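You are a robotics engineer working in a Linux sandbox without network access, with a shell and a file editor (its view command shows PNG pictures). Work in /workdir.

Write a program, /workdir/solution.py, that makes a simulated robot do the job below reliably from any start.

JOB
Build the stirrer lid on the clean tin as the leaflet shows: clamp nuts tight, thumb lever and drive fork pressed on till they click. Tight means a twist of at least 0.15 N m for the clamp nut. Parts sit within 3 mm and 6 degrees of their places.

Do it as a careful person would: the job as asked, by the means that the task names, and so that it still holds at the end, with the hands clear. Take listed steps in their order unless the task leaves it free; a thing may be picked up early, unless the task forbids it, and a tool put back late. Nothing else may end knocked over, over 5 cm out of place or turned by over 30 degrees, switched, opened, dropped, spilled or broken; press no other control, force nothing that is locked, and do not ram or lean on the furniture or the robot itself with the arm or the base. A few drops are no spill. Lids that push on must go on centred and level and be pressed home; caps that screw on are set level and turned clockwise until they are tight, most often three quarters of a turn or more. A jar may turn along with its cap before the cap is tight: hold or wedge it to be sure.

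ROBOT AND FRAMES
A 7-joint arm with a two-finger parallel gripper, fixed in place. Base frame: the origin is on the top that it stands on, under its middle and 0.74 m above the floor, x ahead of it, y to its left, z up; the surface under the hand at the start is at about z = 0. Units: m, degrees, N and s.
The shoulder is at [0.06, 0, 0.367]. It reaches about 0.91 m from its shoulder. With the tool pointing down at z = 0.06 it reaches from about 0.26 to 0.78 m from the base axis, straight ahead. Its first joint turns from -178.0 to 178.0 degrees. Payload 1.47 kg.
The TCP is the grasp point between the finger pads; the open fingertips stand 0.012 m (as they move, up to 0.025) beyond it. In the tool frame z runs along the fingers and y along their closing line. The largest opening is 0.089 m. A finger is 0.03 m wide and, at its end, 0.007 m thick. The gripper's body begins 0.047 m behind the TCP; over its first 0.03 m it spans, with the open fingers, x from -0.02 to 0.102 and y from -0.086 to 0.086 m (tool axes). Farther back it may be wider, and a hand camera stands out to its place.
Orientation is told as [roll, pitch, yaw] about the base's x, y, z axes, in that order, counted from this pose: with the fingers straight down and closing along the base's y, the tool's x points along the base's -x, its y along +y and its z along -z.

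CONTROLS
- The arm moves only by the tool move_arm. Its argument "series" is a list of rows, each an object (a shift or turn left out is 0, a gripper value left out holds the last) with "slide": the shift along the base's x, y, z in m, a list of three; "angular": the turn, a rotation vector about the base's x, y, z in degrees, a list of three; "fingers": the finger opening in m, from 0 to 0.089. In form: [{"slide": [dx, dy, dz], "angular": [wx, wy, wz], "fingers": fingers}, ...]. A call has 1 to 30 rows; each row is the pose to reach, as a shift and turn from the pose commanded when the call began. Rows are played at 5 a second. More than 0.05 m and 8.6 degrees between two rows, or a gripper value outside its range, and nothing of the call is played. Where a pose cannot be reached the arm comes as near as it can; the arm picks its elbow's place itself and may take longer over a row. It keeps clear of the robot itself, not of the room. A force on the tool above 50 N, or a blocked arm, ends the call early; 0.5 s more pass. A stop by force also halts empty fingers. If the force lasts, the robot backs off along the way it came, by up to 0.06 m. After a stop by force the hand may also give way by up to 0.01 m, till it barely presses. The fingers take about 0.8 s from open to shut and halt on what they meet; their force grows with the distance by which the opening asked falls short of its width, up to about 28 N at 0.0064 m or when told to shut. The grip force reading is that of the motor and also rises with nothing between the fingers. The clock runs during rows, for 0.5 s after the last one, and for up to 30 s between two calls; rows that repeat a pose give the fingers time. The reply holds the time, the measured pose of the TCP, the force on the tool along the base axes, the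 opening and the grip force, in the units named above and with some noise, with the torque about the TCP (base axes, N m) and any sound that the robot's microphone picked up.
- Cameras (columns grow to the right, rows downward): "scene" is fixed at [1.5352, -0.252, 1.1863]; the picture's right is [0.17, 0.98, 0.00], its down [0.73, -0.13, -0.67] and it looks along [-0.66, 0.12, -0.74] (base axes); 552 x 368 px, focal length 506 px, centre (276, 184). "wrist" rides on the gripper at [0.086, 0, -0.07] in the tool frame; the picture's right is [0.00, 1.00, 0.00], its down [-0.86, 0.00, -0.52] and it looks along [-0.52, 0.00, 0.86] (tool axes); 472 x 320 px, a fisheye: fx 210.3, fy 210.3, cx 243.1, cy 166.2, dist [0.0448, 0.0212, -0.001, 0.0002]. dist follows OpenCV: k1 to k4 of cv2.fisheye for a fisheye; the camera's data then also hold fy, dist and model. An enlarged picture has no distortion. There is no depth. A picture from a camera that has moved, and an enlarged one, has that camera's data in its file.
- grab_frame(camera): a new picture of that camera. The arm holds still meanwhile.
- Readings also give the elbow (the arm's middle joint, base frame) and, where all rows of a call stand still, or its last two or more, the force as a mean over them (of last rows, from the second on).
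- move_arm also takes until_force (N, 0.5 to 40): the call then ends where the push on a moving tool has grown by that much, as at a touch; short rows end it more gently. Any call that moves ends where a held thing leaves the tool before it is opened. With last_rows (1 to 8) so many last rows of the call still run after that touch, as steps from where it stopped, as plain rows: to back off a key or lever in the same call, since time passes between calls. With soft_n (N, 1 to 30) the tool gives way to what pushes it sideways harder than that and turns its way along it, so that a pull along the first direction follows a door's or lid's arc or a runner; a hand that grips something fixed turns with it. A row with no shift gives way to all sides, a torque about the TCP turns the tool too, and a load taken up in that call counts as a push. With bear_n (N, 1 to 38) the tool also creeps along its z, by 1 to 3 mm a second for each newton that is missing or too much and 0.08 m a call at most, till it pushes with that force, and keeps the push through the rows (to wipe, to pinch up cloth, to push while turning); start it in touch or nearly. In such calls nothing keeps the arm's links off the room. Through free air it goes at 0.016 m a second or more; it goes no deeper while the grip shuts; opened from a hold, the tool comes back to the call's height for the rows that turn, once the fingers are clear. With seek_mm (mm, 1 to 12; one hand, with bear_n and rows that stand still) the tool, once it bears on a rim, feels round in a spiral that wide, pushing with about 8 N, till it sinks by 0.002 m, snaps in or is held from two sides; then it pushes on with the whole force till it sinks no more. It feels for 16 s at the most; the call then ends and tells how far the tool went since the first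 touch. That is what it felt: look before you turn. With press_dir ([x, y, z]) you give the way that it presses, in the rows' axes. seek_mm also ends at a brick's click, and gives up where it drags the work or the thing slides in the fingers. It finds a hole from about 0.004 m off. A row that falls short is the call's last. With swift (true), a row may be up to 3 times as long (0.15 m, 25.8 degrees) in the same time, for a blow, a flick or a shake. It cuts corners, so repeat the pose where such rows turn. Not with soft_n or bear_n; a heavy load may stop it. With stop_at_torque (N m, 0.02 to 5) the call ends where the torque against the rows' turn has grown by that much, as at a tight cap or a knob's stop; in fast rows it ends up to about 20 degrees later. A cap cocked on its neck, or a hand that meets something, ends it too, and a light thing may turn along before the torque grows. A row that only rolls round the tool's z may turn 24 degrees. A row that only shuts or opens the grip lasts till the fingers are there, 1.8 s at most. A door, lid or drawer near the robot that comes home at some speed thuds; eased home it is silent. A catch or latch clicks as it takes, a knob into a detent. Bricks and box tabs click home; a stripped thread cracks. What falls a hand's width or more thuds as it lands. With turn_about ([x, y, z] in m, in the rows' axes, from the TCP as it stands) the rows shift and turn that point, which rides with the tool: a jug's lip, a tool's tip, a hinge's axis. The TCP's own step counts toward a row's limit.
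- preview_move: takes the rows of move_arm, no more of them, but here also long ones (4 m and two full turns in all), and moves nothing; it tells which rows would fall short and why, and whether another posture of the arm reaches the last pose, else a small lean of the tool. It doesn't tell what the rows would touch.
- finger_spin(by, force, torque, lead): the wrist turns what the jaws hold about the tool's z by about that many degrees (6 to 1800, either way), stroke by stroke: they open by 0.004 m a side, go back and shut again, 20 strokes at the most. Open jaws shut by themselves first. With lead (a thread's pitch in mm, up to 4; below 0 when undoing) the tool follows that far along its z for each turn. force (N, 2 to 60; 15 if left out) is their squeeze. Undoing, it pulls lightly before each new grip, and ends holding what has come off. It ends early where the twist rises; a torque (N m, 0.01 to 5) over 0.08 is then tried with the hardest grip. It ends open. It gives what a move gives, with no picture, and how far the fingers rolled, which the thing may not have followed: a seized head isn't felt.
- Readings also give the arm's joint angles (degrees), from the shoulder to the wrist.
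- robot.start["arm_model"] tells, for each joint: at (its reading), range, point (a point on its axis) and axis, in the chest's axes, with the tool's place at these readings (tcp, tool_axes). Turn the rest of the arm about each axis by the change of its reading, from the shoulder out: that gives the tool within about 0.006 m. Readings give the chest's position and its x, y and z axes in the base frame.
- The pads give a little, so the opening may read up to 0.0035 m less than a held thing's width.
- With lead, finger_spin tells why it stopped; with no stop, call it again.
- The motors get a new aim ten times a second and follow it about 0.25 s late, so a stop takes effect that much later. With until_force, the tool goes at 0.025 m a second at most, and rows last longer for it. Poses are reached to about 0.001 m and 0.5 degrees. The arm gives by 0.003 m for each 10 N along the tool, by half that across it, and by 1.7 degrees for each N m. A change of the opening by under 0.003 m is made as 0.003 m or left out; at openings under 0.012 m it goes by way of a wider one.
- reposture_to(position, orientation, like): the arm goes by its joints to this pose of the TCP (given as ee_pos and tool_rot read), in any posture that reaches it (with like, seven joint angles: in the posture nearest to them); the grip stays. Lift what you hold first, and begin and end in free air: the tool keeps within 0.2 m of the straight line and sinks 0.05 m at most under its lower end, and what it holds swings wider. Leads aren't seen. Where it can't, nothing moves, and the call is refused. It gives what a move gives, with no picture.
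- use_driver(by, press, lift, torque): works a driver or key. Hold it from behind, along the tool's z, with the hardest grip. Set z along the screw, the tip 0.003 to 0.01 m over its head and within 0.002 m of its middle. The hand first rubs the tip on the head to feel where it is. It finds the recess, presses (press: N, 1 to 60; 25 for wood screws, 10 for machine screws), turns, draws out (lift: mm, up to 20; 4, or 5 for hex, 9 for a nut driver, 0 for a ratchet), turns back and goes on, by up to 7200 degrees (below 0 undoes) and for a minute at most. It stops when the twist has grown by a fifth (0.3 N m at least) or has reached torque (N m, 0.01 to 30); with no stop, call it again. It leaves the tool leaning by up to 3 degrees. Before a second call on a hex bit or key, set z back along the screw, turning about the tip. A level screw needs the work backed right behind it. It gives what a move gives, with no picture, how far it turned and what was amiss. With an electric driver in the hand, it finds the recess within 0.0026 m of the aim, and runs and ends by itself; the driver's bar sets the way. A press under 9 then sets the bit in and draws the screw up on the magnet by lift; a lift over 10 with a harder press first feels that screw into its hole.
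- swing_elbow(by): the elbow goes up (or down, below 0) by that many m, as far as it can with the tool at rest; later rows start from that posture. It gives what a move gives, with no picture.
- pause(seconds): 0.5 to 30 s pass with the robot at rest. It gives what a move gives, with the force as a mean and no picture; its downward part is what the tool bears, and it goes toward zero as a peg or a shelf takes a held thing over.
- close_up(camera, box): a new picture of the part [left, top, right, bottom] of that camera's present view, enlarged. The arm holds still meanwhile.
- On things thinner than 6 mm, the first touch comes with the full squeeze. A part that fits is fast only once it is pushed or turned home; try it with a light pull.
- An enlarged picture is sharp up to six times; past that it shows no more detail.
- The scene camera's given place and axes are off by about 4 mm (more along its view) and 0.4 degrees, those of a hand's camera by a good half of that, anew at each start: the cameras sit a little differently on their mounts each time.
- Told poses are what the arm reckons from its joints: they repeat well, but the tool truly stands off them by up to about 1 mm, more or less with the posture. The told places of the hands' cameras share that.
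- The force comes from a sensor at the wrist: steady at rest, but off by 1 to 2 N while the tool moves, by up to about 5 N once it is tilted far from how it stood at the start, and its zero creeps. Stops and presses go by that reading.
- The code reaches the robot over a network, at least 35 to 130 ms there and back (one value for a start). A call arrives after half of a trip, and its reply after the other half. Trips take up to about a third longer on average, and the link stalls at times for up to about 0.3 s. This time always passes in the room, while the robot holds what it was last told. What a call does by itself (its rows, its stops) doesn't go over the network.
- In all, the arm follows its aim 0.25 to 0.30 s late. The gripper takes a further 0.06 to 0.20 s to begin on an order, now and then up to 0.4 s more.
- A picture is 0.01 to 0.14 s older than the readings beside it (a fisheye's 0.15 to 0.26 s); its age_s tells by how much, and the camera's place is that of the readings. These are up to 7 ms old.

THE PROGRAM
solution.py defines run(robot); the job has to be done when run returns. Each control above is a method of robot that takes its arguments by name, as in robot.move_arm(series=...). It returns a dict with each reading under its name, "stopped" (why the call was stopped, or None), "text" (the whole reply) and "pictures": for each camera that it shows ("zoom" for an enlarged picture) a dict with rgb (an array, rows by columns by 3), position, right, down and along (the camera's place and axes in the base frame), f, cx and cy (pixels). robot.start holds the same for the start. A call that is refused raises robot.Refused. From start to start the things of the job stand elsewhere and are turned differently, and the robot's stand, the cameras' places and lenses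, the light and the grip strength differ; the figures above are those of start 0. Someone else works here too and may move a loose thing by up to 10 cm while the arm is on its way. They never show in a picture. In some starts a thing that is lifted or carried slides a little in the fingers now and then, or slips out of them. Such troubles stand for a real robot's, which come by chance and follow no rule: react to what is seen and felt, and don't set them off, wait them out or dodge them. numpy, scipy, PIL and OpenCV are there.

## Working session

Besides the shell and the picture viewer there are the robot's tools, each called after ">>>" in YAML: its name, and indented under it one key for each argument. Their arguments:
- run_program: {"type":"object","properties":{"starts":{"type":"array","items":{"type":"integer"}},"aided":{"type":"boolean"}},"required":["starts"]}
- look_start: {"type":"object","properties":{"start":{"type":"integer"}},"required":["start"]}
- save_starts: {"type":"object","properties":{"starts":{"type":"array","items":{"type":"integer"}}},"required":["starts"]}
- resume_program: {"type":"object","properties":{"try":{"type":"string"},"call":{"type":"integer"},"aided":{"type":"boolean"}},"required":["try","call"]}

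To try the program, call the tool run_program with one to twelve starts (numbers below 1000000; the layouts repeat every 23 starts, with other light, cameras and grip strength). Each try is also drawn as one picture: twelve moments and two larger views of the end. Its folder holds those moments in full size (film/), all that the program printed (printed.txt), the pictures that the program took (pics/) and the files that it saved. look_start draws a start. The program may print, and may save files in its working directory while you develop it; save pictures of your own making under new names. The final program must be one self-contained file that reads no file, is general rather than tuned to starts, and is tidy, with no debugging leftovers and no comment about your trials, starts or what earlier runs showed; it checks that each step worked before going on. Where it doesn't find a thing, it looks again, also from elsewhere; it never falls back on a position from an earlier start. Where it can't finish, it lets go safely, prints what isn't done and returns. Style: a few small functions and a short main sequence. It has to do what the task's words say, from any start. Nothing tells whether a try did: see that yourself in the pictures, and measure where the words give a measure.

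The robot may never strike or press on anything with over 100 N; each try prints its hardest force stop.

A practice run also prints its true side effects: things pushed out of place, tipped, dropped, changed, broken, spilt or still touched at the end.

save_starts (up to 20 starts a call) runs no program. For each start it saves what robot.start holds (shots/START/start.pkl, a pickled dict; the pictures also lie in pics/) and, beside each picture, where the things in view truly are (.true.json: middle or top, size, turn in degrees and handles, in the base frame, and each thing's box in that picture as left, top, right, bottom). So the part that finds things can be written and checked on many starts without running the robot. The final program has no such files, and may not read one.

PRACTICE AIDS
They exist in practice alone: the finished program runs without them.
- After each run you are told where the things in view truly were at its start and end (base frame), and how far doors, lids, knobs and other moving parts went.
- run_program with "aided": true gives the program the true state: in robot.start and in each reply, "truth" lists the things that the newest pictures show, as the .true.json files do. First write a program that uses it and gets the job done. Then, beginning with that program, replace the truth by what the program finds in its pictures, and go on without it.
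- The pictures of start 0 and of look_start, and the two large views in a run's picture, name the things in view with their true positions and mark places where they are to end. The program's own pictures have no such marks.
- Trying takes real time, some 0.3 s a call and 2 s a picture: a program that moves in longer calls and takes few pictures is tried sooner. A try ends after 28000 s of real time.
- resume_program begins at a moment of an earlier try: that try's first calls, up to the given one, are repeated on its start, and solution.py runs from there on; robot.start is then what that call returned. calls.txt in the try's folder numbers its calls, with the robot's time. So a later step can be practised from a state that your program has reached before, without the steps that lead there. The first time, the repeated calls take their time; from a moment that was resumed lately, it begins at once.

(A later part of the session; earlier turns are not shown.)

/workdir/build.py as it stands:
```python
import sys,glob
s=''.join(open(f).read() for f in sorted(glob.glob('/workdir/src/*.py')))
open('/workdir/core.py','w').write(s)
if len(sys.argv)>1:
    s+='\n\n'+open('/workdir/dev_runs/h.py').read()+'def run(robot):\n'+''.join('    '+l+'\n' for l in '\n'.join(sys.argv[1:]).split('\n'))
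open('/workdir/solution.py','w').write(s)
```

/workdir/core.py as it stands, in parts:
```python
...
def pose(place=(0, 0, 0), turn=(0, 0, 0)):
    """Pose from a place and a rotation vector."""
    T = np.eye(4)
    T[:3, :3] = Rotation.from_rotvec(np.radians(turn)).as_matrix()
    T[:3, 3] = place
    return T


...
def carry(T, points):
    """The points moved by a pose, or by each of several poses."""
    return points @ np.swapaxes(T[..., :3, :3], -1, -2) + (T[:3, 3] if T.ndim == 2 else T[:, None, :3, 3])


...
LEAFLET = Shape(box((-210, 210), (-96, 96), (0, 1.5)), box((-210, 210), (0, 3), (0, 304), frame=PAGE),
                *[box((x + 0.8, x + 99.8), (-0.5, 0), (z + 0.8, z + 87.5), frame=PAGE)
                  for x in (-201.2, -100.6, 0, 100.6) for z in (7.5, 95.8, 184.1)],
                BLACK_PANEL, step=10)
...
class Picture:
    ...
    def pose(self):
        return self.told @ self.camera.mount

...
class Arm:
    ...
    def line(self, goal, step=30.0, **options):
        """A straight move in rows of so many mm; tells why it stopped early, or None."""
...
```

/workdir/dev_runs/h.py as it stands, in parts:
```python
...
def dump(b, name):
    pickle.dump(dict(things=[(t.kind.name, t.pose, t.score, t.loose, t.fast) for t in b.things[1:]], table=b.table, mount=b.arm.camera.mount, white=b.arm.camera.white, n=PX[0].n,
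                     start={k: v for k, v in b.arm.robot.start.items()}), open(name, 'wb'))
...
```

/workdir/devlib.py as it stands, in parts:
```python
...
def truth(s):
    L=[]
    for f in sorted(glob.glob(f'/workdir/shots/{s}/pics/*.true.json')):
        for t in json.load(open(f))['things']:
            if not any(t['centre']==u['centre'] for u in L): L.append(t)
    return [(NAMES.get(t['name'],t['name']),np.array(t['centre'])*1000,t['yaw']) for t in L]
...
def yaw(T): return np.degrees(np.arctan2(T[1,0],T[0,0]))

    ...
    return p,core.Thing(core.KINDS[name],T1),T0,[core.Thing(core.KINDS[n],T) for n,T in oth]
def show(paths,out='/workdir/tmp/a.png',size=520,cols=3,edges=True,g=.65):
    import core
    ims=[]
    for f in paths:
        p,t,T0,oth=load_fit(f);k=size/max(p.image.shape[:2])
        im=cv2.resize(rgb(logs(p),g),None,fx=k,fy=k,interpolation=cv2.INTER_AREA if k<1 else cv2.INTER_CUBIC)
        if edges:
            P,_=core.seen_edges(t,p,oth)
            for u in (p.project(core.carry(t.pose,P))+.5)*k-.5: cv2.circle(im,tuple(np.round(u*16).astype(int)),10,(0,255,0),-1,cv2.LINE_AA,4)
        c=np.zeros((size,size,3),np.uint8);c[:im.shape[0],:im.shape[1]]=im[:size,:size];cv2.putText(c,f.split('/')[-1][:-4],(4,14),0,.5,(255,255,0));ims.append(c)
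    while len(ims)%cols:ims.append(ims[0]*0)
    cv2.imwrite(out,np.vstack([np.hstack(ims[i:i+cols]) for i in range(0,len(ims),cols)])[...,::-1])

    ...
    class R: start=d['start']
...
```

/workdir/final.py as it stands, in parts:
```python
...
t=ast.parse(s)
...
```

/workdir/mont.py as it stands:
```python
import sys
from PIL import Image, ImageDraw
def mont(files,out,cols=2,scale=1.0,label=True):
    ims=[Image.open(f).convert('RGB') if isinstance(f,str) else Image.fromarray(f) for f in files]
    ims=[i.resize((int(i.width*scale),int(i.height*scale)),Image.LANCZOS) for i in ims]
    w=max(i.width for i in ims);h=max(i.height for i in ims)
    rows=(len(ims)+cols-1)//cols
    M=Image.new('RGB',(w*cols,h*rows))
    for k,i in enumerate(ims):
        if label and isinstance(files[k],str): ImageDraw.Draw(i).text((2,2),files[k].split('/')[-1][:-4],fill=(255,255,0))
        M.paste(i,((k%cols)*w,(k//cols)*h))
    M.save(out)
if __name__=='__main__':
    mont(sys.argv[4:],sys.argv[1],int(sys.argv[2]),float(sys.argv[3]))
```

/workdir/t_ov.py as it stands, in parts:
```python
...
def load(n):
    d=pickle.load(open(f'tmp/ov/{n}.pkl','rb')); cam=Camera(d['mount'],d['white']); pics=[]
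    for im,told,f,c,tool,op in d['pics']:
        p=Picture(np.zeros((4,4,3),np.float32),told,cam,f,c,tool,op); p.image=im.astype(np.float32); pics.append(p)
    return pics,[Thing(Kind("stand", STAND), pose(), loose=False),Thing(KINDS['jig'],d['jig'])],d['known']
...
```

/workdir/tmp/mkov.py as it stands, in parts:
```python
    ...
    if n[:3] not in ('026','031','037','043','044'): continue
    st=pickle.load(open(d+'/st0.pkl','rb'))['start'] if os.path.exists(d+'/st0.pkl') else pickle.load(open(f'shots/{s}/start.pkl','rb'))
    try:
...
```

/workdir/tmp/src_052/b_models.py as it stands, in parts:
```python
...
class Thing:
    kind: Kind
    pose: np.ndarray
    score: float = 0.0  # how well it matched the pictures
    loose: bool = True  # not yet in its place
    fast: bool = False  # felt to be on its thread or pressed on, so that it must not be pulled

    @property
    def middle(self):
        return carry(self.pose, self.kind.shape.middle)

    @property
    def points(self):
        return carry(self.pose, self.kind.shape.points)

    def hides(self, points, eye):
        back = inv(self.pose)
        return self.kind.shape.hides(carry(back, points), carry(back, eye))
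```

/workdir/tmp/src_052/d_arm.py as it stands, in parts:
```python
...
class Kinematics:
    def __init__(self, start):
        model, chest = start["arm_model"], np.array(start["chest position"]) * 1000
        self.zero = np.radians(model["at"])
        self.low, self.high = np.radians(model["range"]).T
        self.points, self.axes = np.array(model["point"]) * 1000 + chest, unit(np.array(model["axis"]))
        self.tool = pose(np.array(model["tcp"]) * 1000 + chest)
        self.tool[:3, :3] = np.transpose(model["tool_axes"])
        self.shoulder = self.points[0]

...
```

```bash
cd /workdir && cat > tmp/spread.py <<'E'
import sys; sys.path.insert(0,'/workdir')
from devlib import *
from numpy.linalg import norm
for s in range(23):
    st=pickle.load(open(f'shots/{s}/start.pkl','rb')); c=st['pictures']['scene']; P=np.array(c['position'])*1000; a=np.array(c['along']); L=P-a*P[2]/a[2]
    az=lambda p: np.degrees(np.arctan2(p[1],p[0]-60)); tr=truth(s); parts=np.array([c for n,c,y in tr if n!='leaflet']); lf=[(c,y) for n,c,y in tr if n=='leaflet']
    A=np.array([az(p) for p in parts]); e=np.array(st['ee_pos'])*1000; f=az(L)
    print(s,f'look {L[0]:.0f},{L[1]:.0f} az{f:.0f} camaz {az(P):.0f} hand {e[0]:.0f},{e[1]:.0f},{e[2]:.0f} az{az(e):.0f} | parts az {A.min():.0f}..{A.max():.0f} rel {A.min()-f:.0f}..{A.max()-f:.0f} x {parts[:,0].min():.0f}..{parts[:,0].max():.0f} y {parts[:,1].min():.0f}..{parts[:,1].max():.0f} dist<= {norm(parts[:,:2]-L[:2],axis=1).max():.0f} reach {norm(parts[:,:2]-(60,0),axis=1).max():.0f}', *[f'leaf {c[0]:.0f},{c[1]:.0f} y{y:.0f} rel{az(c)-f:.0f}' for c,y in lf], 'rest',[y for n,c,y in tr if n=='rest'])
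ims=[cv2.imread(f'shots/{s}/pics/000_scene.png') for s in range(23)]; ims=[cv2.resize(i,(414,276),interpolation=cv2.INTER_AREA) for i in ims]
for s,i in enumerate(ims): cv2.putText(i,str(s),(4,20),0,.7,(0,255,255),2)
ims.append(ims[0]*0)
cv2.imwrite('tmp/a.png',np.vstack([np.hstack(ims[i:i+4]) for i in range(0,24,4)]))
E
./py tmp/spread.py
```

```text
0 look 489,-66 az-9 camaz -10 hand 392,247,358 az37 | parts az -34..50 rel -25..59 x 248..793 y -438..295 dist<= 431 reach 782 rest [135.0]
1 look 530,-15 az-2 camaz 71 hand 221,346,394 az65 | parts az -25..62 rel -23..64 x 242..744 y -323..408 dist<= 486 reach 756 rest [135.0]
2 look 403,-30 az-5 camaz 5 hand 407,346,357 az45 | parts az -23..53 rel -18..58 x 274..838 y -286..411 dist<= 505 reach 829 rest [135.0]
3 look 384,-36 az-6 camaz -10 hand 217,300,369 az62 | parts az -34..51 rel -27..58 x 268..738 y -378..360 dist<= 418 reach 685 rest [135.0]
4 look 466,-88 az-12 camaz -26 hand 443,299,314 az38 | parts az -35..42 rel -23..54 x 297..795 y -389..272 dist<= 420 reach 813 rest [135.0]
5 look 497,-86 az-11 camaz -9 hand 431,-169,376 az-25 | parts az -22..36 rel -11..47 x 266..807 y -270..191 dist<= 361 reach 794 leaf 592,-472 y133 rel-31 rest []
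6 look 514,6 az1 camaz 1 hand 466,122,315 az17 | parts az -27..57 rel -27..57 x 210..801 y -326..426 dist<= 450 reach 754 rest [135.0]
7 look 548,-80 az-9 camaz -20 hand 457,70,342 az10 | parts az -36..36 rel -27..45 x 250..789 y -429..174 dist<= 406 reach 818 rest [135.0]
8 look 507,-90 az-11 camaz 59 hand 437,-152,312 az-22 | parts az -22..56 rel -11..67 x 229..849 y -247..344 dist<= 475 reach 822 leaf 589,-393 y131 rel-25 rest []
9 look 560,24 az3 camaz -13 hand 417,334,318 az43 | parts az -22..53 rel -25..51 x 208..810 y -215..290 dist<= 388 reach 780 rest [135.0]
10 look 476,-130 az-17 camaz -69 hand 378,-102,408 az-18 | parts az -55..7 rel -38..25 x 219..768 y -543..35 dist<= 440 reach 797 leaf 479,136 y-36 rel35 rest []
11 look 563,24 az3 camaz -6 hand 433,302,375 az39 | parts az -25..40 rel -28..37 x 176..815 y -279..314 dist<= 393 reach 792 rest [135.0]
12 look 451,142 az20 camaz -21 hand 441,-141,330 az-20 | parts az -8..44 rel -28..24 x 231..832 y -78..284 dist<= 429 reach 774 rest [0.0]
13 look 533,33 az4 camaz -7 hand 383,-2,371 az-0 | parts az -26..63 rel -31..59 x 228..762 y -325..462 dist<= 489 reach 729 leaf 424,-317 y135 rel-45 rest []
14 look 528,-105 az-13 camaz 65 hand 424,-184,317 az-27 | parts az -32..56 rel -19..69 x 272..832 y -376..339 dist<= 504 reach 820 leaf 505,-504 y139 rel-36 rest []
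15 look 533,-44 az-5 camaz -4 hand 445,-129,352 az-19 | parts az -25..45 rel -20..51 x 193..838 y -300..338 dist<= 407 reach 818 rest []
16 look 524,-46 az-6 camaz -3 hand 451,33,368 az5 | parts az -29..48 rel -23..54 x 180..800 y -358..282 dist<= 387 reach 753 rest [135.0]
17 look 556,-36 az-4 camaz -9 hand 366,-236,310 az-38 | parts az -35..38 rel -30..42 x 214..840 y -459..272 dist<= 457 reach 840 leaf 499,-491 y143 rel-44 rest []
18 look 452,-209 az-28 camaz 56 hand 447,258,366 az34 | parts az -28..57 rel 1..85 x 203..800 y -330..220 dist<= 496 reach 768 rest [135.0]
19 look 409,142 az22 camaz -20 hand 439,-148,336 az-21 | parts az -9..44 rel -32..22 x 206..882 y -101..283 dist<= 481 reach 824 rest [0.0]
20 look 81,-307 az-86 camaz -31 hand 340,-322,411 az-49 | parts az -105..16 rel -19..102 x -115..531 y -649..55 dist<= 451 reach 672 rest [45.0]
21 look 373,-284 az-42 camaz -51 hand 457,-72,366 az-10 | parts az -76..21 rel -34..63 x 125..487 y -722..74 dist<= 448 reach 754 rest [90.0]
22 look 452,-53 az-8 camaz -10 hand 460,-45,318 az-6 | parts az -30..49 rel -23..56 x 217..801 y -415..291 dist<= 482 reach 822 rest [135.0]
```

View /workdir/tmp/a.png

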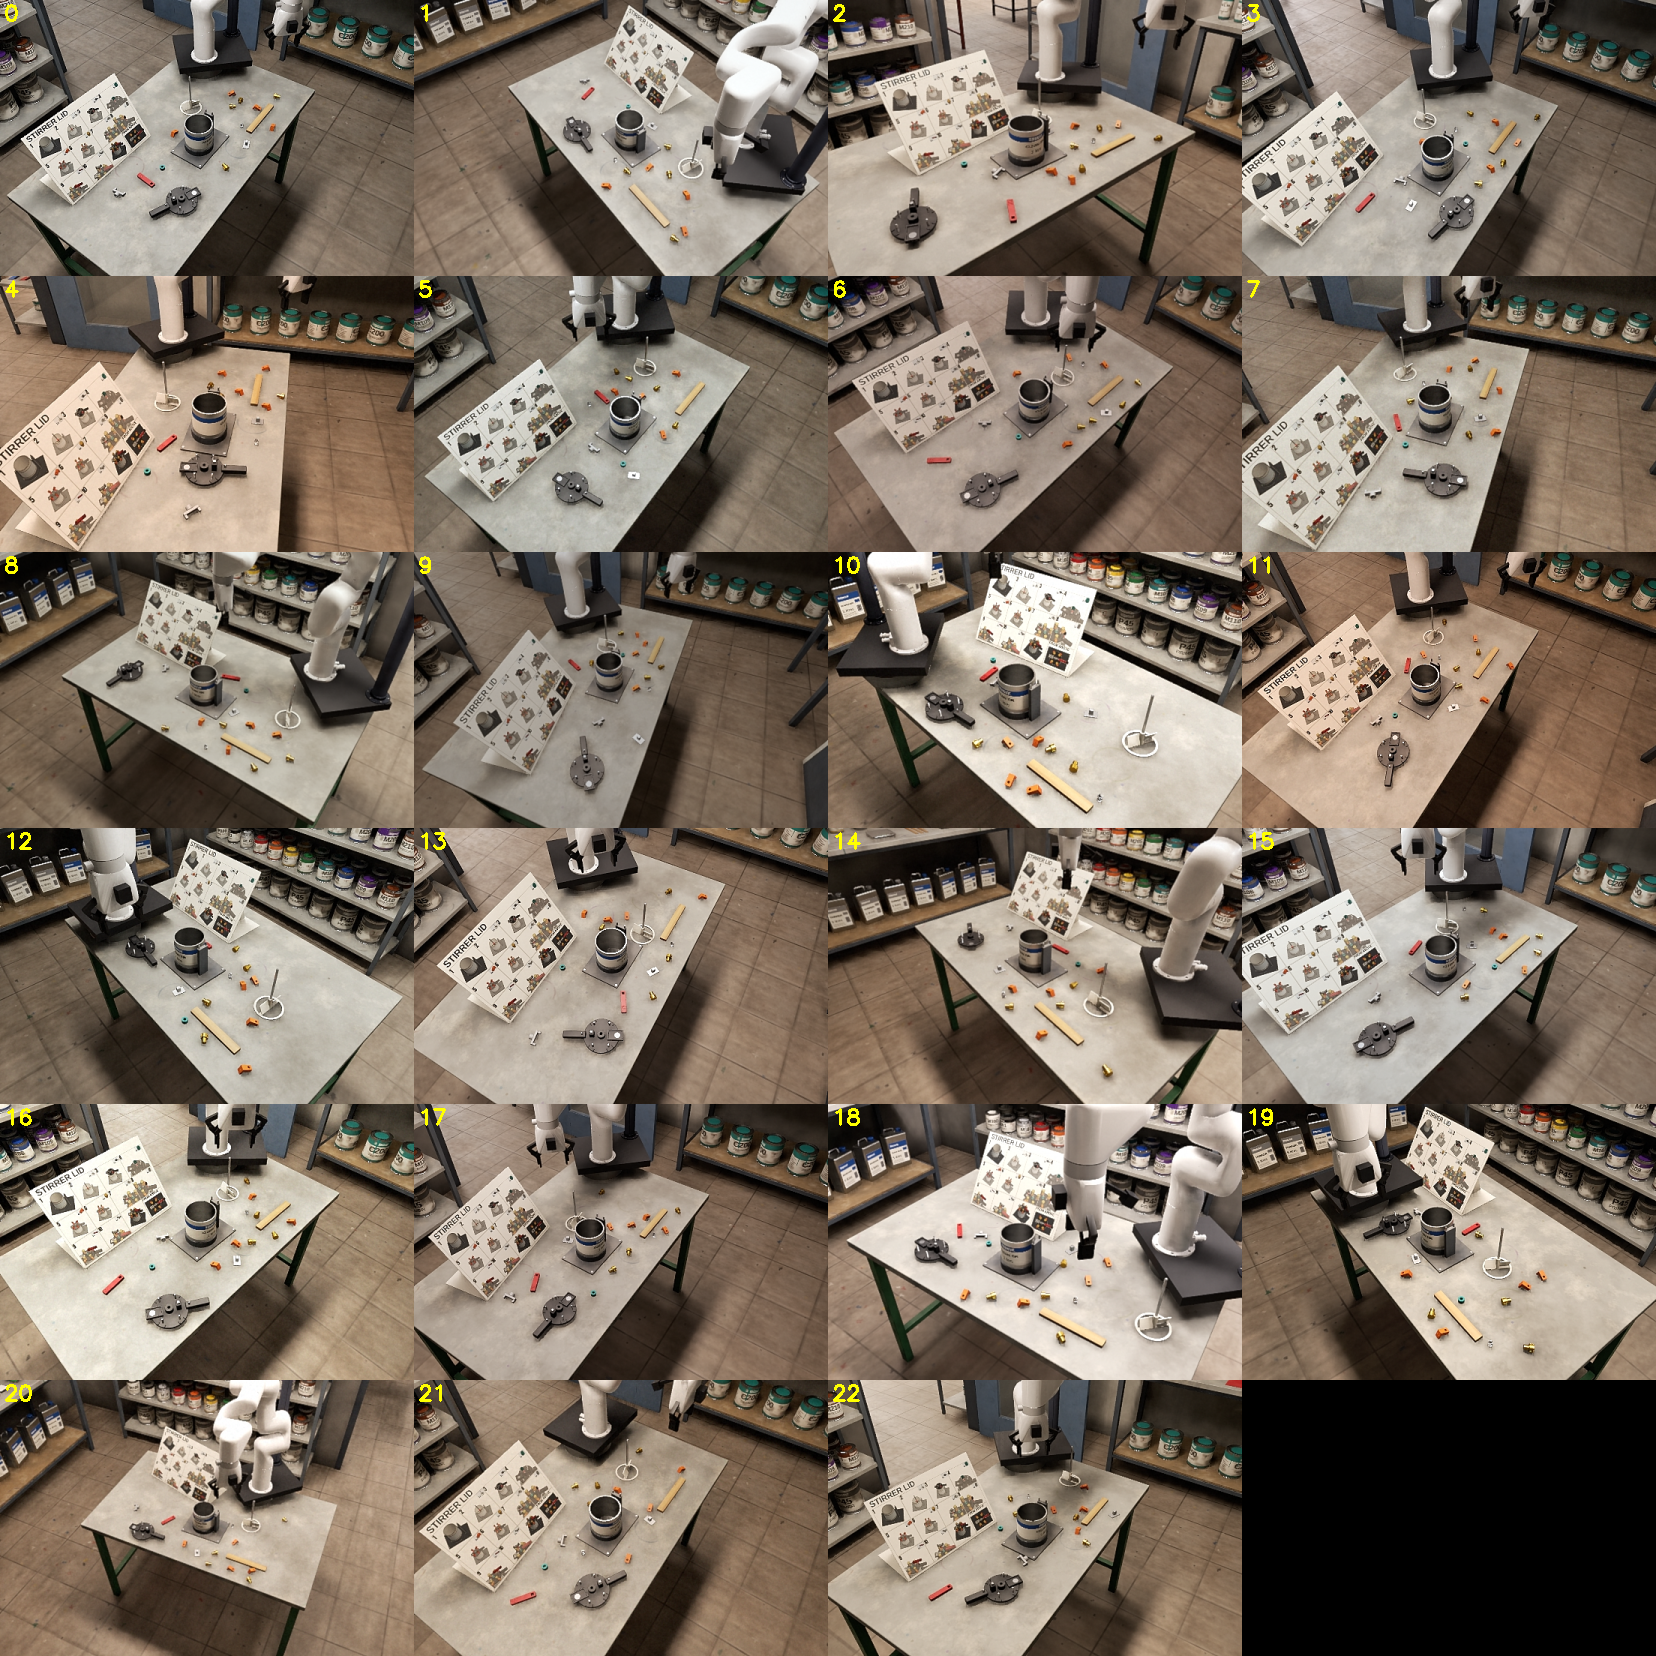

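```bash
cd /workdir && cat > tmp/spread2.py <<'E'
import sys,os; sys.path.insert(0,'/workdir')
from devlib import *
from numpy.linalg import norm,inv
import core as C
J={18:(530,-106,135),19:(399,100,0),20:(142,-354,45),21:(350,-349,90),22:(565,-73,135)}
LF=pickle.load(open('tmp/leaf_ok.pkl','rb')); leaf={int(n.split('start')[1])%23:T for n,T in LF.items()}
for f in sorted(glob.glob('runs/0[234]*/st0.pkl')+glob.glob('runs/050*/st0.pkl')):
    s=int(f.split('start')[1].split('/')[0])%23
    try: d=pickle.load(open(f,'rb'))
    except Exception: continue
    T=[t[1] for t in d['things'] if t[0]=='jig'][0]; J[s]=(T[0,3],T[1,3],yaw(T))
pickle.dump(J,open('tmp/jigs.pkl','wb'))
allp=[]
for s in sorted(J):
    T=C.pose((*J[s][:2],0),C.Z*J[s][2]); B=inv(T); tr=truth(s); P=C.carry(B,np.array([c for n,c,y in tr if n!='leaflet'])); allp.append(P)
    st=pickle.load(open(f'shots/{s}/start.pkl','rb')); c=st['pictures']['scene']; E=np.array(c['position'])*1000; a=np.array(c['along']); L=E-a*E[2]/a[2]
    lf=C.carry(B@leaf[s],C.LEAFLET.middle) if s in leaf else [0,0]
    az=lambda p: np.degrees(np.arctan2(p[1],p[0]-60)); ja=az(J[s])
    A=np.array([az(c) for n,c,y in tr if n!='leaflet'])-ja
    print(s,f'jig az{ja:.0f} d{norm(np.array(J[s][:2])-(60,0)):.0f} yaw{J[s][2]:.0f} shoulder',np.round(C.carry(B,np.array([60.,0,0]))[:2]),'look',np.round(C.carry(B,L)[:2]),'x',P[:,0].min().round(),P[:,0].max().round(),'y',P[:,1].min().round(),P[:,1].max().round(),'leaf',np.round(lf[:2]),f'rel {A.min():.0f}..{A.max():.0f}', 'leafrel %.0f'%(az(C.carry(leaf[s],C.LEAFLET.middle))-ja) if s in leaf else '')
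P=np.vstack(allp); print(P.min(0),P.max(0))
E
python3 build.py >/dev/null; python3 final.py; ./py tmp/spread2.py
```

```text
undefined set()
unused {'run', '_', '__init__', '__post_init__'}
1715 lines; longest 141 [654, 839, 858, 995]
0 jig az-13 d482 yaw135 shoulder [407. 258.] look [57.  1.] x -361.0 442.0 y -201.0 161.0 leaf [-279.  297.] rel -21..63 leafrel -36
1 jig az-0 d435 yaw135 shoulder [307. 307.] look [-35. -15.] x -404.0 433.0 y -206.0 124.0 leaf [-242.  295.] rel -25..62 leafrel -44
2 jig az-4 d471 yaw135 shoulder [357. 308.] look [94. 86.] x -395.0 431.0 y -200.0 172.0 leaf [-130.  255.] rel -18..57 leafrel -35
3 jig az-13 d482 yaw135 shoulder [407. 257.] look [153.  53.] x -260.0 458.0 y -202.0 193.0 leaf [-283.  296.] rel -21..64 leafrel -35
4 jig az-16 d526 yaw135 shoulder [458. 258.] look [110.  33.] x -307.0 434.0 y -223.0 188.0 leaf [-257.  294.] rel -20..57 leafrel -32
5 jig az-8 d511 yaw135 shoulder [408. 307.] look [38. 59.] x -311.0 359.0 y -155.0 201.0 leaf [-301.  263.] rel -14..44 leafrel -33
6 jig az-0 d434 yaw135 shoulder [306. 307.] look [-10. -19.] x -383.0 403.0 y -222.0 185.0 leaf [-237.  270.] rel -27..57 leafrel -41
7 jig az-16 d525 yaw135 shoulder [458. 257.] look [ 57. -31.] x -337.0 411.0 y -220.0 221.0 leaf [-320.  218.] rel -20..52 leafrel -26
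8 jig az-4 d472 yaw135 shoulder [357. 308.] look [-23.  56.] x -363.0 432.0 y -225.0 166.0 leaf [-296.  213.] rel -18..60 leafrel -32
9 jig az0 d435 yaw135 shoulder [306. 308.] look [-30. -62.] x -376.0 353.0 y -208.0 196.0 leaf [-281.  203.] rel -23..53 leafrel -35
10 jig az-30 d422 yaw-45 shoulder [-408. -108.] look [-22.  94.] x -241.0 378.0 y -206.0 133.0 leaf [-208.  286.] rel -25..37 leafrel 48
11 jig az-8 d510 yaw135 shoulder [407. 307.] look [ 68. -66.] x -296.0 390.0 y -229.0 160.0 leaf [0 0] rel -17..48 
12 jig az16 d356 yaw-0 shoulder [-341. -101.] look [49. 42.] x -170.0 431.0 y -178.0 183.0 leaf [-205.  283.] rel -25..27 leafrel 54
13 jig az-0 d435 yaw135 shoulder [309. 307.] look [ -2. -51.] x -382.0 468.0 y -200.0 212.0 leaf [-172.  271.] rel -26..63 leafrel -41
14 jig az-13 d482 yaw135 shoulder [408. 257.] look [3. 1.] x -333.0 486.0 y -210.0 168.0 leaf [-264.  299.] rel -19..69 leafrel -36
15 jig az-8 d510 yaw135 shoulder [408. 307.] look [42.  3.] x -321.0 411.0 y -230.0 182.0 leaf [-317.  269.] rel -17..53 leafrel -34
16 jig az-9 d441 yaw135 shoulder [358. 258.] look [ -2. -38.] x -353.0 367.0 y -202.0 94.0 leaf [-182.  286.] rel -20..57 leafrel -39
17 jig az-15 d526 yaw135 shoulder [458. 259.] look [ 82. -66.] x -339.0 401.0 y -192.0 175.0 leaf [-202.  295.] rel -19..53 leafrel -33
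18 jig az-13 d482 yaw135 shoulder [407. 257.] look [-18. 128.] x -294.0 462.0 y -209.0 168.0 leaf [0 0] rel -15..70 
19 jig az16 d353 yaw0 shoulder [-339. -100.] look [10. 42.] x -193.0 483.0 y -201.0 183.0 leaf [0 0] rel -26..28 
20 jig az-77 d363 yaw45 shoulder [192. 308.] look [-10.  76.] x -390.0 370.0 y -221.0 209.0 leaf [0 0] rel -28..93 
21 jig az-50 d454 yaw90 shoulder [349. 290.] look [ 65. -23.] x -373.0 423.0 y -137.0 225.0 leaf [0 0] rel -25..71 
22 jig az-8 d510 yaw135 shoulder [409. 305.] look [94. 66.] x -387.0 424.0 y -206.0 206.0 leaf [0 0] rel -22..57 
[-404.3173018  -230.02287884    6.        ] [485.6192669 225.         92.       ]
```

```bash
cd /workdir && cat > tmp/room.py <<'E'
import sys,os; sys.path.insert(0,'/workdir')
from devlib import *
import core as C
J=pickle.load(open('tmp/jigs.pkl','rb')); out=[]
for s in (12,20,13,8):
    st=pickle.load(open(f'shots/{s}/start.pkl','rb')); c=st['pictures']['scene']; im=cv2.resize(c['rgb'][...,::-1],None,fx=1.5,fy=1.5,interpolation=cv2.INTER_CUBIC); im=np.uint8(255*(im/255.)**.7)
    T=C.pose((*J[s][:2],0),C.Z*J[s][2]); R=np.array([c['right'],c['down'],c['along']]); E=np.array(c['position'])*1000
    def pr(P):
        q=(C.carry(T,np.array(P,float))-E)@R.T; return tuple(((q[:2]/q[2]*c['f']+(c['cx'],c['cy']))*1.5).astype(int))
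    for y in (600,800,1000,1200):
        for x in range(-1400,1400,100): cv2.line(im,pr((x,y,-740)),pr((x+100,y,-740)),(0,255,255),1)
        cv2.putText(im,str(y),pr((700,y,-740)),0,.5,(0,255,255),1)
    for a in range(0,360,5): cv2.circle(im,pr((600*np.cos(np.radians(a)),600*np.sin(np.radians(a)),0)),2,(0,0,255),-1)
    out.append(im)
cv2.imwrite('tmp/a.png',np.vstack([np.hstack(out[:2]),np.hstack(out[2:])]))
E
./py tmp/room.py; grep -v "move_arm$\|close_up$\|reposture_to$\|pause$" runs/053_start101/calls.txt | head
```

```text
(no output)
```

View /workdir/tmp/a.png

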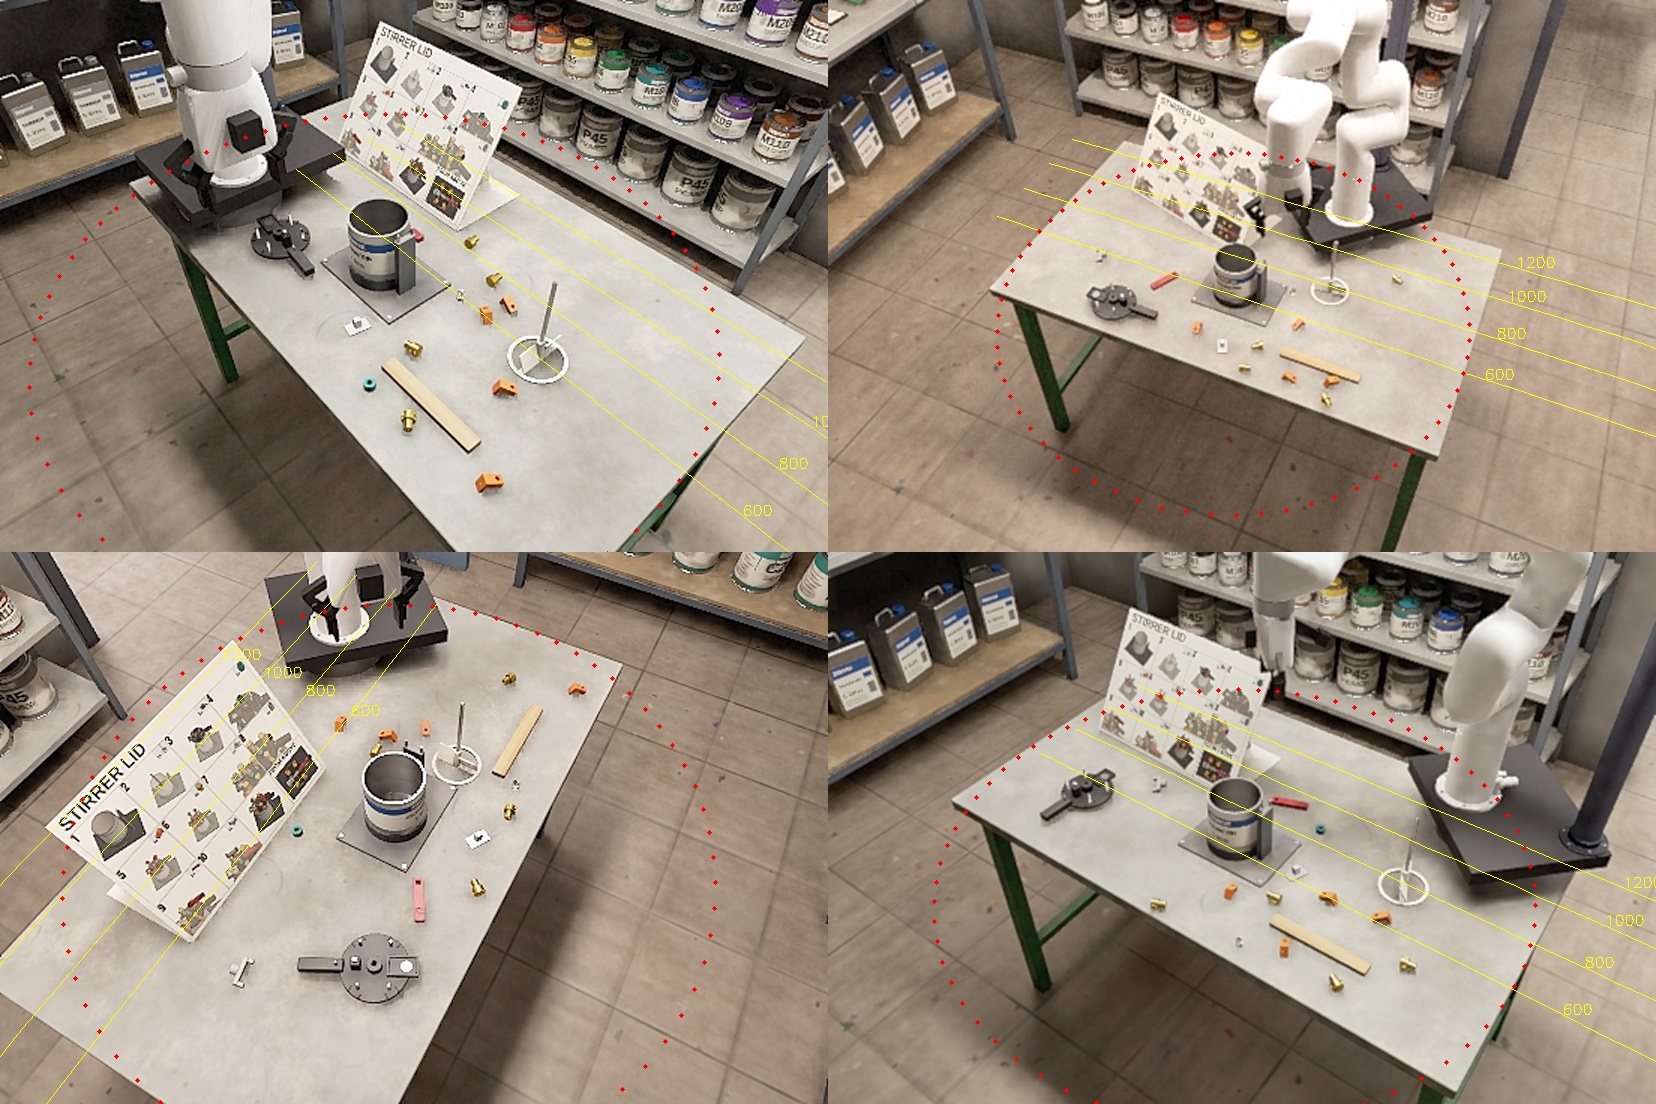

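```bash
cd /workdir && cat ed.py t_ov.py t_rand.py && grep -n "CORNER\|SIZE\|\.heights" src/*.py dev_runs/h.py && sed -n 1,75p dev_runs/h.py
```

```text
def sub(f,*pairs):
    p='/workdir/'+f;s=open(p).read()
    for a,b in zip(pairs[::2],pairs[1::2]):
        assert a in s,(f,a)
        s=s.replace(a,b)
    open(p,'w').write(s)
def between(f,a,b,new):
    p='/workdir/'+f;s=open(p).read();i=s.index(a);j=s.index(b,i+1) if b else len(s)
    open(p,'w').write(s[:i]+new+s[j:])
"""cached overviews"""
from devlib import *
import os, core as C
from core import *
C.say = lambda *a: None
def load(n):
    d=pickle.load(open(f'tmp/ov/{n}.pkl','rb')); cam=Camera(d['mount'],d['white']); pics=[]
    for im,told,f,c,tool,op in d['pics']:
        p=Picture(np.zeros((4,4,3),np.float32),told,cam,f,c,tool,op); p.image=im.astype(np.float32); pics.append(p)
    return pics,[Thing(Kind("stand", STAND), pose(), loose=False),Thing(KINDS['jig'],d['jig'])],d['known']
ALL=sorted(f[:-4] for f in os.listdir('tmp/ov'))
"""random places for one part in stored layouts: can it be brought to its goal?"""
from t_plan import *
import t_plan as TP
rng=np.random.default_rng(int(sys.argv[1]));N=int(sys.argv[2]);bad=0;drags=0
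_drag=C.drag
def drag(b,t):
    m=drag_move(b.model,b.table,b.things,t)
    if not m: raise Setback('no drag')
    OUT.append(f'DRAG c{m.cost:.0f} {r1((m.end-t.pose)[:2,3])}');C.close_on(b,t,m);t.pose=pose(carry(m.end,t.kind.shape.middle),Z*rng.uniform(-30,30))@pose(-carry(m.end,t.kind.shape.middle))@m.end;C.release(b)
C.drag=drag
for it in range(N):
    s=int(rng.integers(12));b=world(s);k=int(rng.choice([2,3,7,11,12,13,14,14]));st=STEPS[k]
    small=[t for t in b.things if t.kind.shape.radius<50]
    far=sorted(small,key=lambda t:-norm(t.middle[:2]))
    base=(far[int(rng.integers(3))] if rng.random()<.6 else small[rng.integers(len(small))]).middle*(1,1,0)
    for p in STEPS[:k]:
        t=[t for t in b.all(p.part) if t.loose][0];t.pose=p.goals(b)[0];t.loose=False
    L=[t for t in b.all(st.part) if t.loose];t=L[0]
    for o in L[1:]: o.loose=False
    rel=Relief(b.without(t))
    for _ in range(200):
        t.pose=pose(base+rng.uniform(0,70)*carry(turned(Z,rng.uniform(0,360)),X),Z*rng.uniform(0,360))@t.kind.rests[t.kind.usual]
        if rel.under(t.points,12).max()==0 and norm(t.middle[:2]-(60,0))<860: break
    at=r1(t.middle[:2]);OUT.clear();LOGS.clear();t0=time.time()
    gap=cv2.distanceTransform(np.uint8(rel.heights==0),cv2.DIST_L2,3)[tuple((t.points[:,:2]-rel.CORNER).astype(int).T)].min()
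    try: C.fetch(b,st)
    except Setback as e: OUT.append(f'!!{e}');bad+=1
    if any('DRAG' in o or '!!' in o for o in OUT) or len(OUT)>3: print(s,st.part,at,f'r{norm(np.subtract(at,(60,0))):.0f} gap{gap:.0f}',' '.join(OUT),*LOGS,f'{time.time()-t0:.0f}s',flush=True)
print('bad',bad,'of',N)
src/e_plan.py:18:    CORNER, SIZE = np.array([-300, -1000]), np.array([1600, 2000])
src/e_plan.py:21:        self.heights, self.grown = np.zeros(self.SIZE, np.float32), {}
src/e_plan.py:24:            (x, y), (nx, ny) = first - self.CORNER, patch.shape
src/e_plan.py:25:            self.heights[x:x + nx, y:y + ny] = np.maximum(self.heights[x:x + nx, y:y + ny], patch)
src/e_plan.py:31:            self.grown[margin] = cv2.dilate(self.heights, cv2.getStructuringElement(form, (2 * margin + 1,) * 2))
src/e_plan.py:32:        x, y = np.moveaxis(np.clip(points[..., :2] - self.CORNER, 0, self.SIZE - 1).astype(int), -1, 0)
src/e_plan.py:163:    room = cv2.distanceTransform(np.uint8(relief.heights == 0), cv2.DIST_L2, 3)[tuple((spots[:, :2] - relief.CORNER).astype(int).T)]
# ---- dev harness
import pickle, time, os, traceback
class Proxy:
    def __init__(s, r, n=0): s.r, s.n, s.start, s.Refused = r, n, r.start, r.Refused
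    def __getattr__(s, k):
        f = getattr(s.r, k)
        def g(**kw):
            s.n += 1
            try: rep = f(**kw)
            except s.r.Refused as e:
                say('REFUSED', k, r1(np.array(kw.get('position', 0)) * 1000), r1(kw.get('orientation', 0)), r1(kw.get('like', 0)), str(e)[:250]); raise
            LOG.write(f"{s.n} {k} {({a: b for a, b in kw.items() if a not in ('series', 'like', 'position', 'orientation', 'box')})} rows={len(kw.get('series', []))} "
                      + ' '.join(f"{a}={np.round(np.array(rep[a]) * m, 2).tolist()}" for a, m in [('t', 1), ('ee_pos', 1000), ('tool_rot', 1), ('ft_force', 1), ('mean force', 1), ('ft_torque', 1), ('width', 1000), ('gripper_force', 1)] if a in rep and k != 'close_up')
                      + (f" STOP {rep['stopped']}" if rep.get('stopped') else '') + (' SOUND ' + str(rep['sound']) if rep.get('sound') else '') + '\n'); LOG.flush()
            if k in ('finger_spin',) or 'seek_mm' in kw or (rep.get('stopped') and 'until_force' not in kw): say('STOP', (rep['stopped'] or '')[:110])
            if 'heard' in rep: say('SOUND', {a: rep[a] for a in set(rep) - KEYS if 'joints allow' not in a and 'stopped in' not in a})
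            return rep
        return g
KEYS = {'text', 'pictures', 'truth', 'joint angles', 'elbow', 'chest position', 'chest axes', 'stopped', 't', 'ee_pos', 'tool_rot', 'ft_force', 'mean force', 'ft_torque', 'width', 'gripper_force'}
LOG = open('log.txt', 'w'); DET = open('detail.txt', 'w'); PX = [None]; T0 = time.time()
def say(*a):
    DET.write(f"[{PX[0].n}] " + ' '.join(map(str, a)) + '\n'); DET.flush()
def pack(im): return cv2.imencode('.png', np.nan_to_num(np.clip((im - (2, -2, -2)) * 63.5 + .5, 1, 255)).astype(np.uint8))[1].tobytes()
def r1(v): return np.round(np.array(v, float), 1).tolist()
def p6(T): return r1(T[:3, 3]) + r1(turn_of(T))
def dump(b, name):
    pickle.dump(dict(things=[(t.kind.name, t.pose, t.score, t.loose, t.fast) for t in b.things[1:]], table=b.table, mount=b.arm.camera.mount, white=b.arm.camera.white, n=PX[0].n,
                     start={k: v for k, v in b.arm.robot.start.items()}), open(name, 'wb'))
def restore(robot, path):
    d = pickle.load(open(path, 'rb')); now = robot.start
    PX[0] = px = Proxy(robot, d['n']); px.start = d['start']
    b = Bench(px); b.arm.wait(); b.arm.aim = b.arm.pose
    b.things += [Thing(KINDS[n], *a) for n, *a in d['things']]; b.table = d['table']; b.arm.camera.mount, b.arm.camera.white = d['mount'], d['white']
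    return b
_fit = fit; QUIET = [0]
def fit(thing, pictures, others, reach, *a, **k):
    T = thing.pose; m = thing.middle; s = _fit(thing, pictures, others, reach, *a, **k)
    if not QUIET[0]:
        ax = a[1][:3, :3] if len(a) > 1 else np.eye(3)
        say(f"  fit {thing.kind.name} n{len(pictures)} s{s:.2f} d{r1((thing.middle - m) @ ax)} r{r1(turn_of(thing.pose @ inv(T)) @ ax)} at{r1(thing.middle)}" + (' hand' if len(a) > 1 else ''))
        if len(pictures) < 4:
            p = pictures[-1]
            pickle.dump((pack(p.image), p.told, p.camera.mount, p.camera.white, p.focal, p.centre, p.tool, p.opening, thing.kind.name, T, thing.pose, [(t.kind.name, t.pose) for t in others[1:] if t is not thing]),
                        open(f'f{PX[0].n:04d}_{thing.kind.name.split()[-1]}.pkl', 'wb'))
    return s
_search = search
def search(*a, **k):
    QUIET[0] += 1; f = _search(*a, **k); QUIET[0] -= 1
    say('  search', a[0].name, [(round(float(t.score), 2), r1(t.middle), r1(t.pose[2, :3])) for t in f])
    if k.get('fallen'): pickle.dump(([(pack(p.image), p.told, p.camera.mount, p.camera.white, p.focal, p.centre, p.tool, p.opening) for p in a[1]], a[0].name, [(t.kind.name, t.pose) for t in a[2][1:]], a[3], [t.pose for t in f]), open(f's{PX[0].n:04d}.pkl', 'wb'))
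    return f
_best_fit = best_fit
def best_fit(*a, **k):
    QUIET[0] += 1; f = _best_fit(*a, **k); QUIET[0] -= 1
    return f
_next_move = next_move
def next_move(model, table, things, thing, *a, **k):
    m = _next_move(model, table, things, thing, *a, **k); t = lambda T: round(np.degrees(np.arccos(np.clip(-T[2, 2], -1, 1))) * np.sign(T[2, 0] + 1e-9))
    say('  plan', thing.kind.name, r1(thing.middle), m and f"c{m.cost:.1f} w{m.width:.0f} t{t(thing.pose @ m.grasp)}/{t(m.end @ m.grasp)} to{r1(m.end[:3, 3])} at{r1(carry(inv(m.grasp), thing.kind.shape.middle))}"); return m
_line = Arm.line
def _l(s, goal, step=30., **o):
    r = _line(s, goal, step, **o)
    if o or norm((s.pose - goal)[:3, 3]) > .6: say(f"  line {o.get('until_force', '')} left{r1(s.pose[:3, 3] - goal[:3, 3])} f{r1(s.force)} w{s.opening:.1f} {(r or '')[:30]} {s.reply.get('sound') or ''}")
    return r
Arm.line = _l
_grip = Arm.grip
def _g(s, o):
    _grip(s, o); say(f"  grip {o:.1f} -> {s.opening:.1f} {s.reply['gripper_force']}N f{r1(s.force)}")
Arm.grip = _g
def watch(b, pictures):
    QUIET[0] += 1; out = []
    for s in STEPS[2:]:
        if b.all('lid') and not b.all('lid')[0].loose and (t := s.mounted(b)):
            u = _best_fit(t, [t.pose], pictures, b.things, MOUNTED); o = inv(s.goal(b, u.pose)) @ u.pose
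            out.append(f"{s.part[:3]}({norm(o[:2, 3]):.1f} z{o[2, 3]:.1f}" + (f" y{turn_of(o)[2]:.0f}" if t.kind.fold < 9 else '') + f" s{u.score * 10:.0f})")
```

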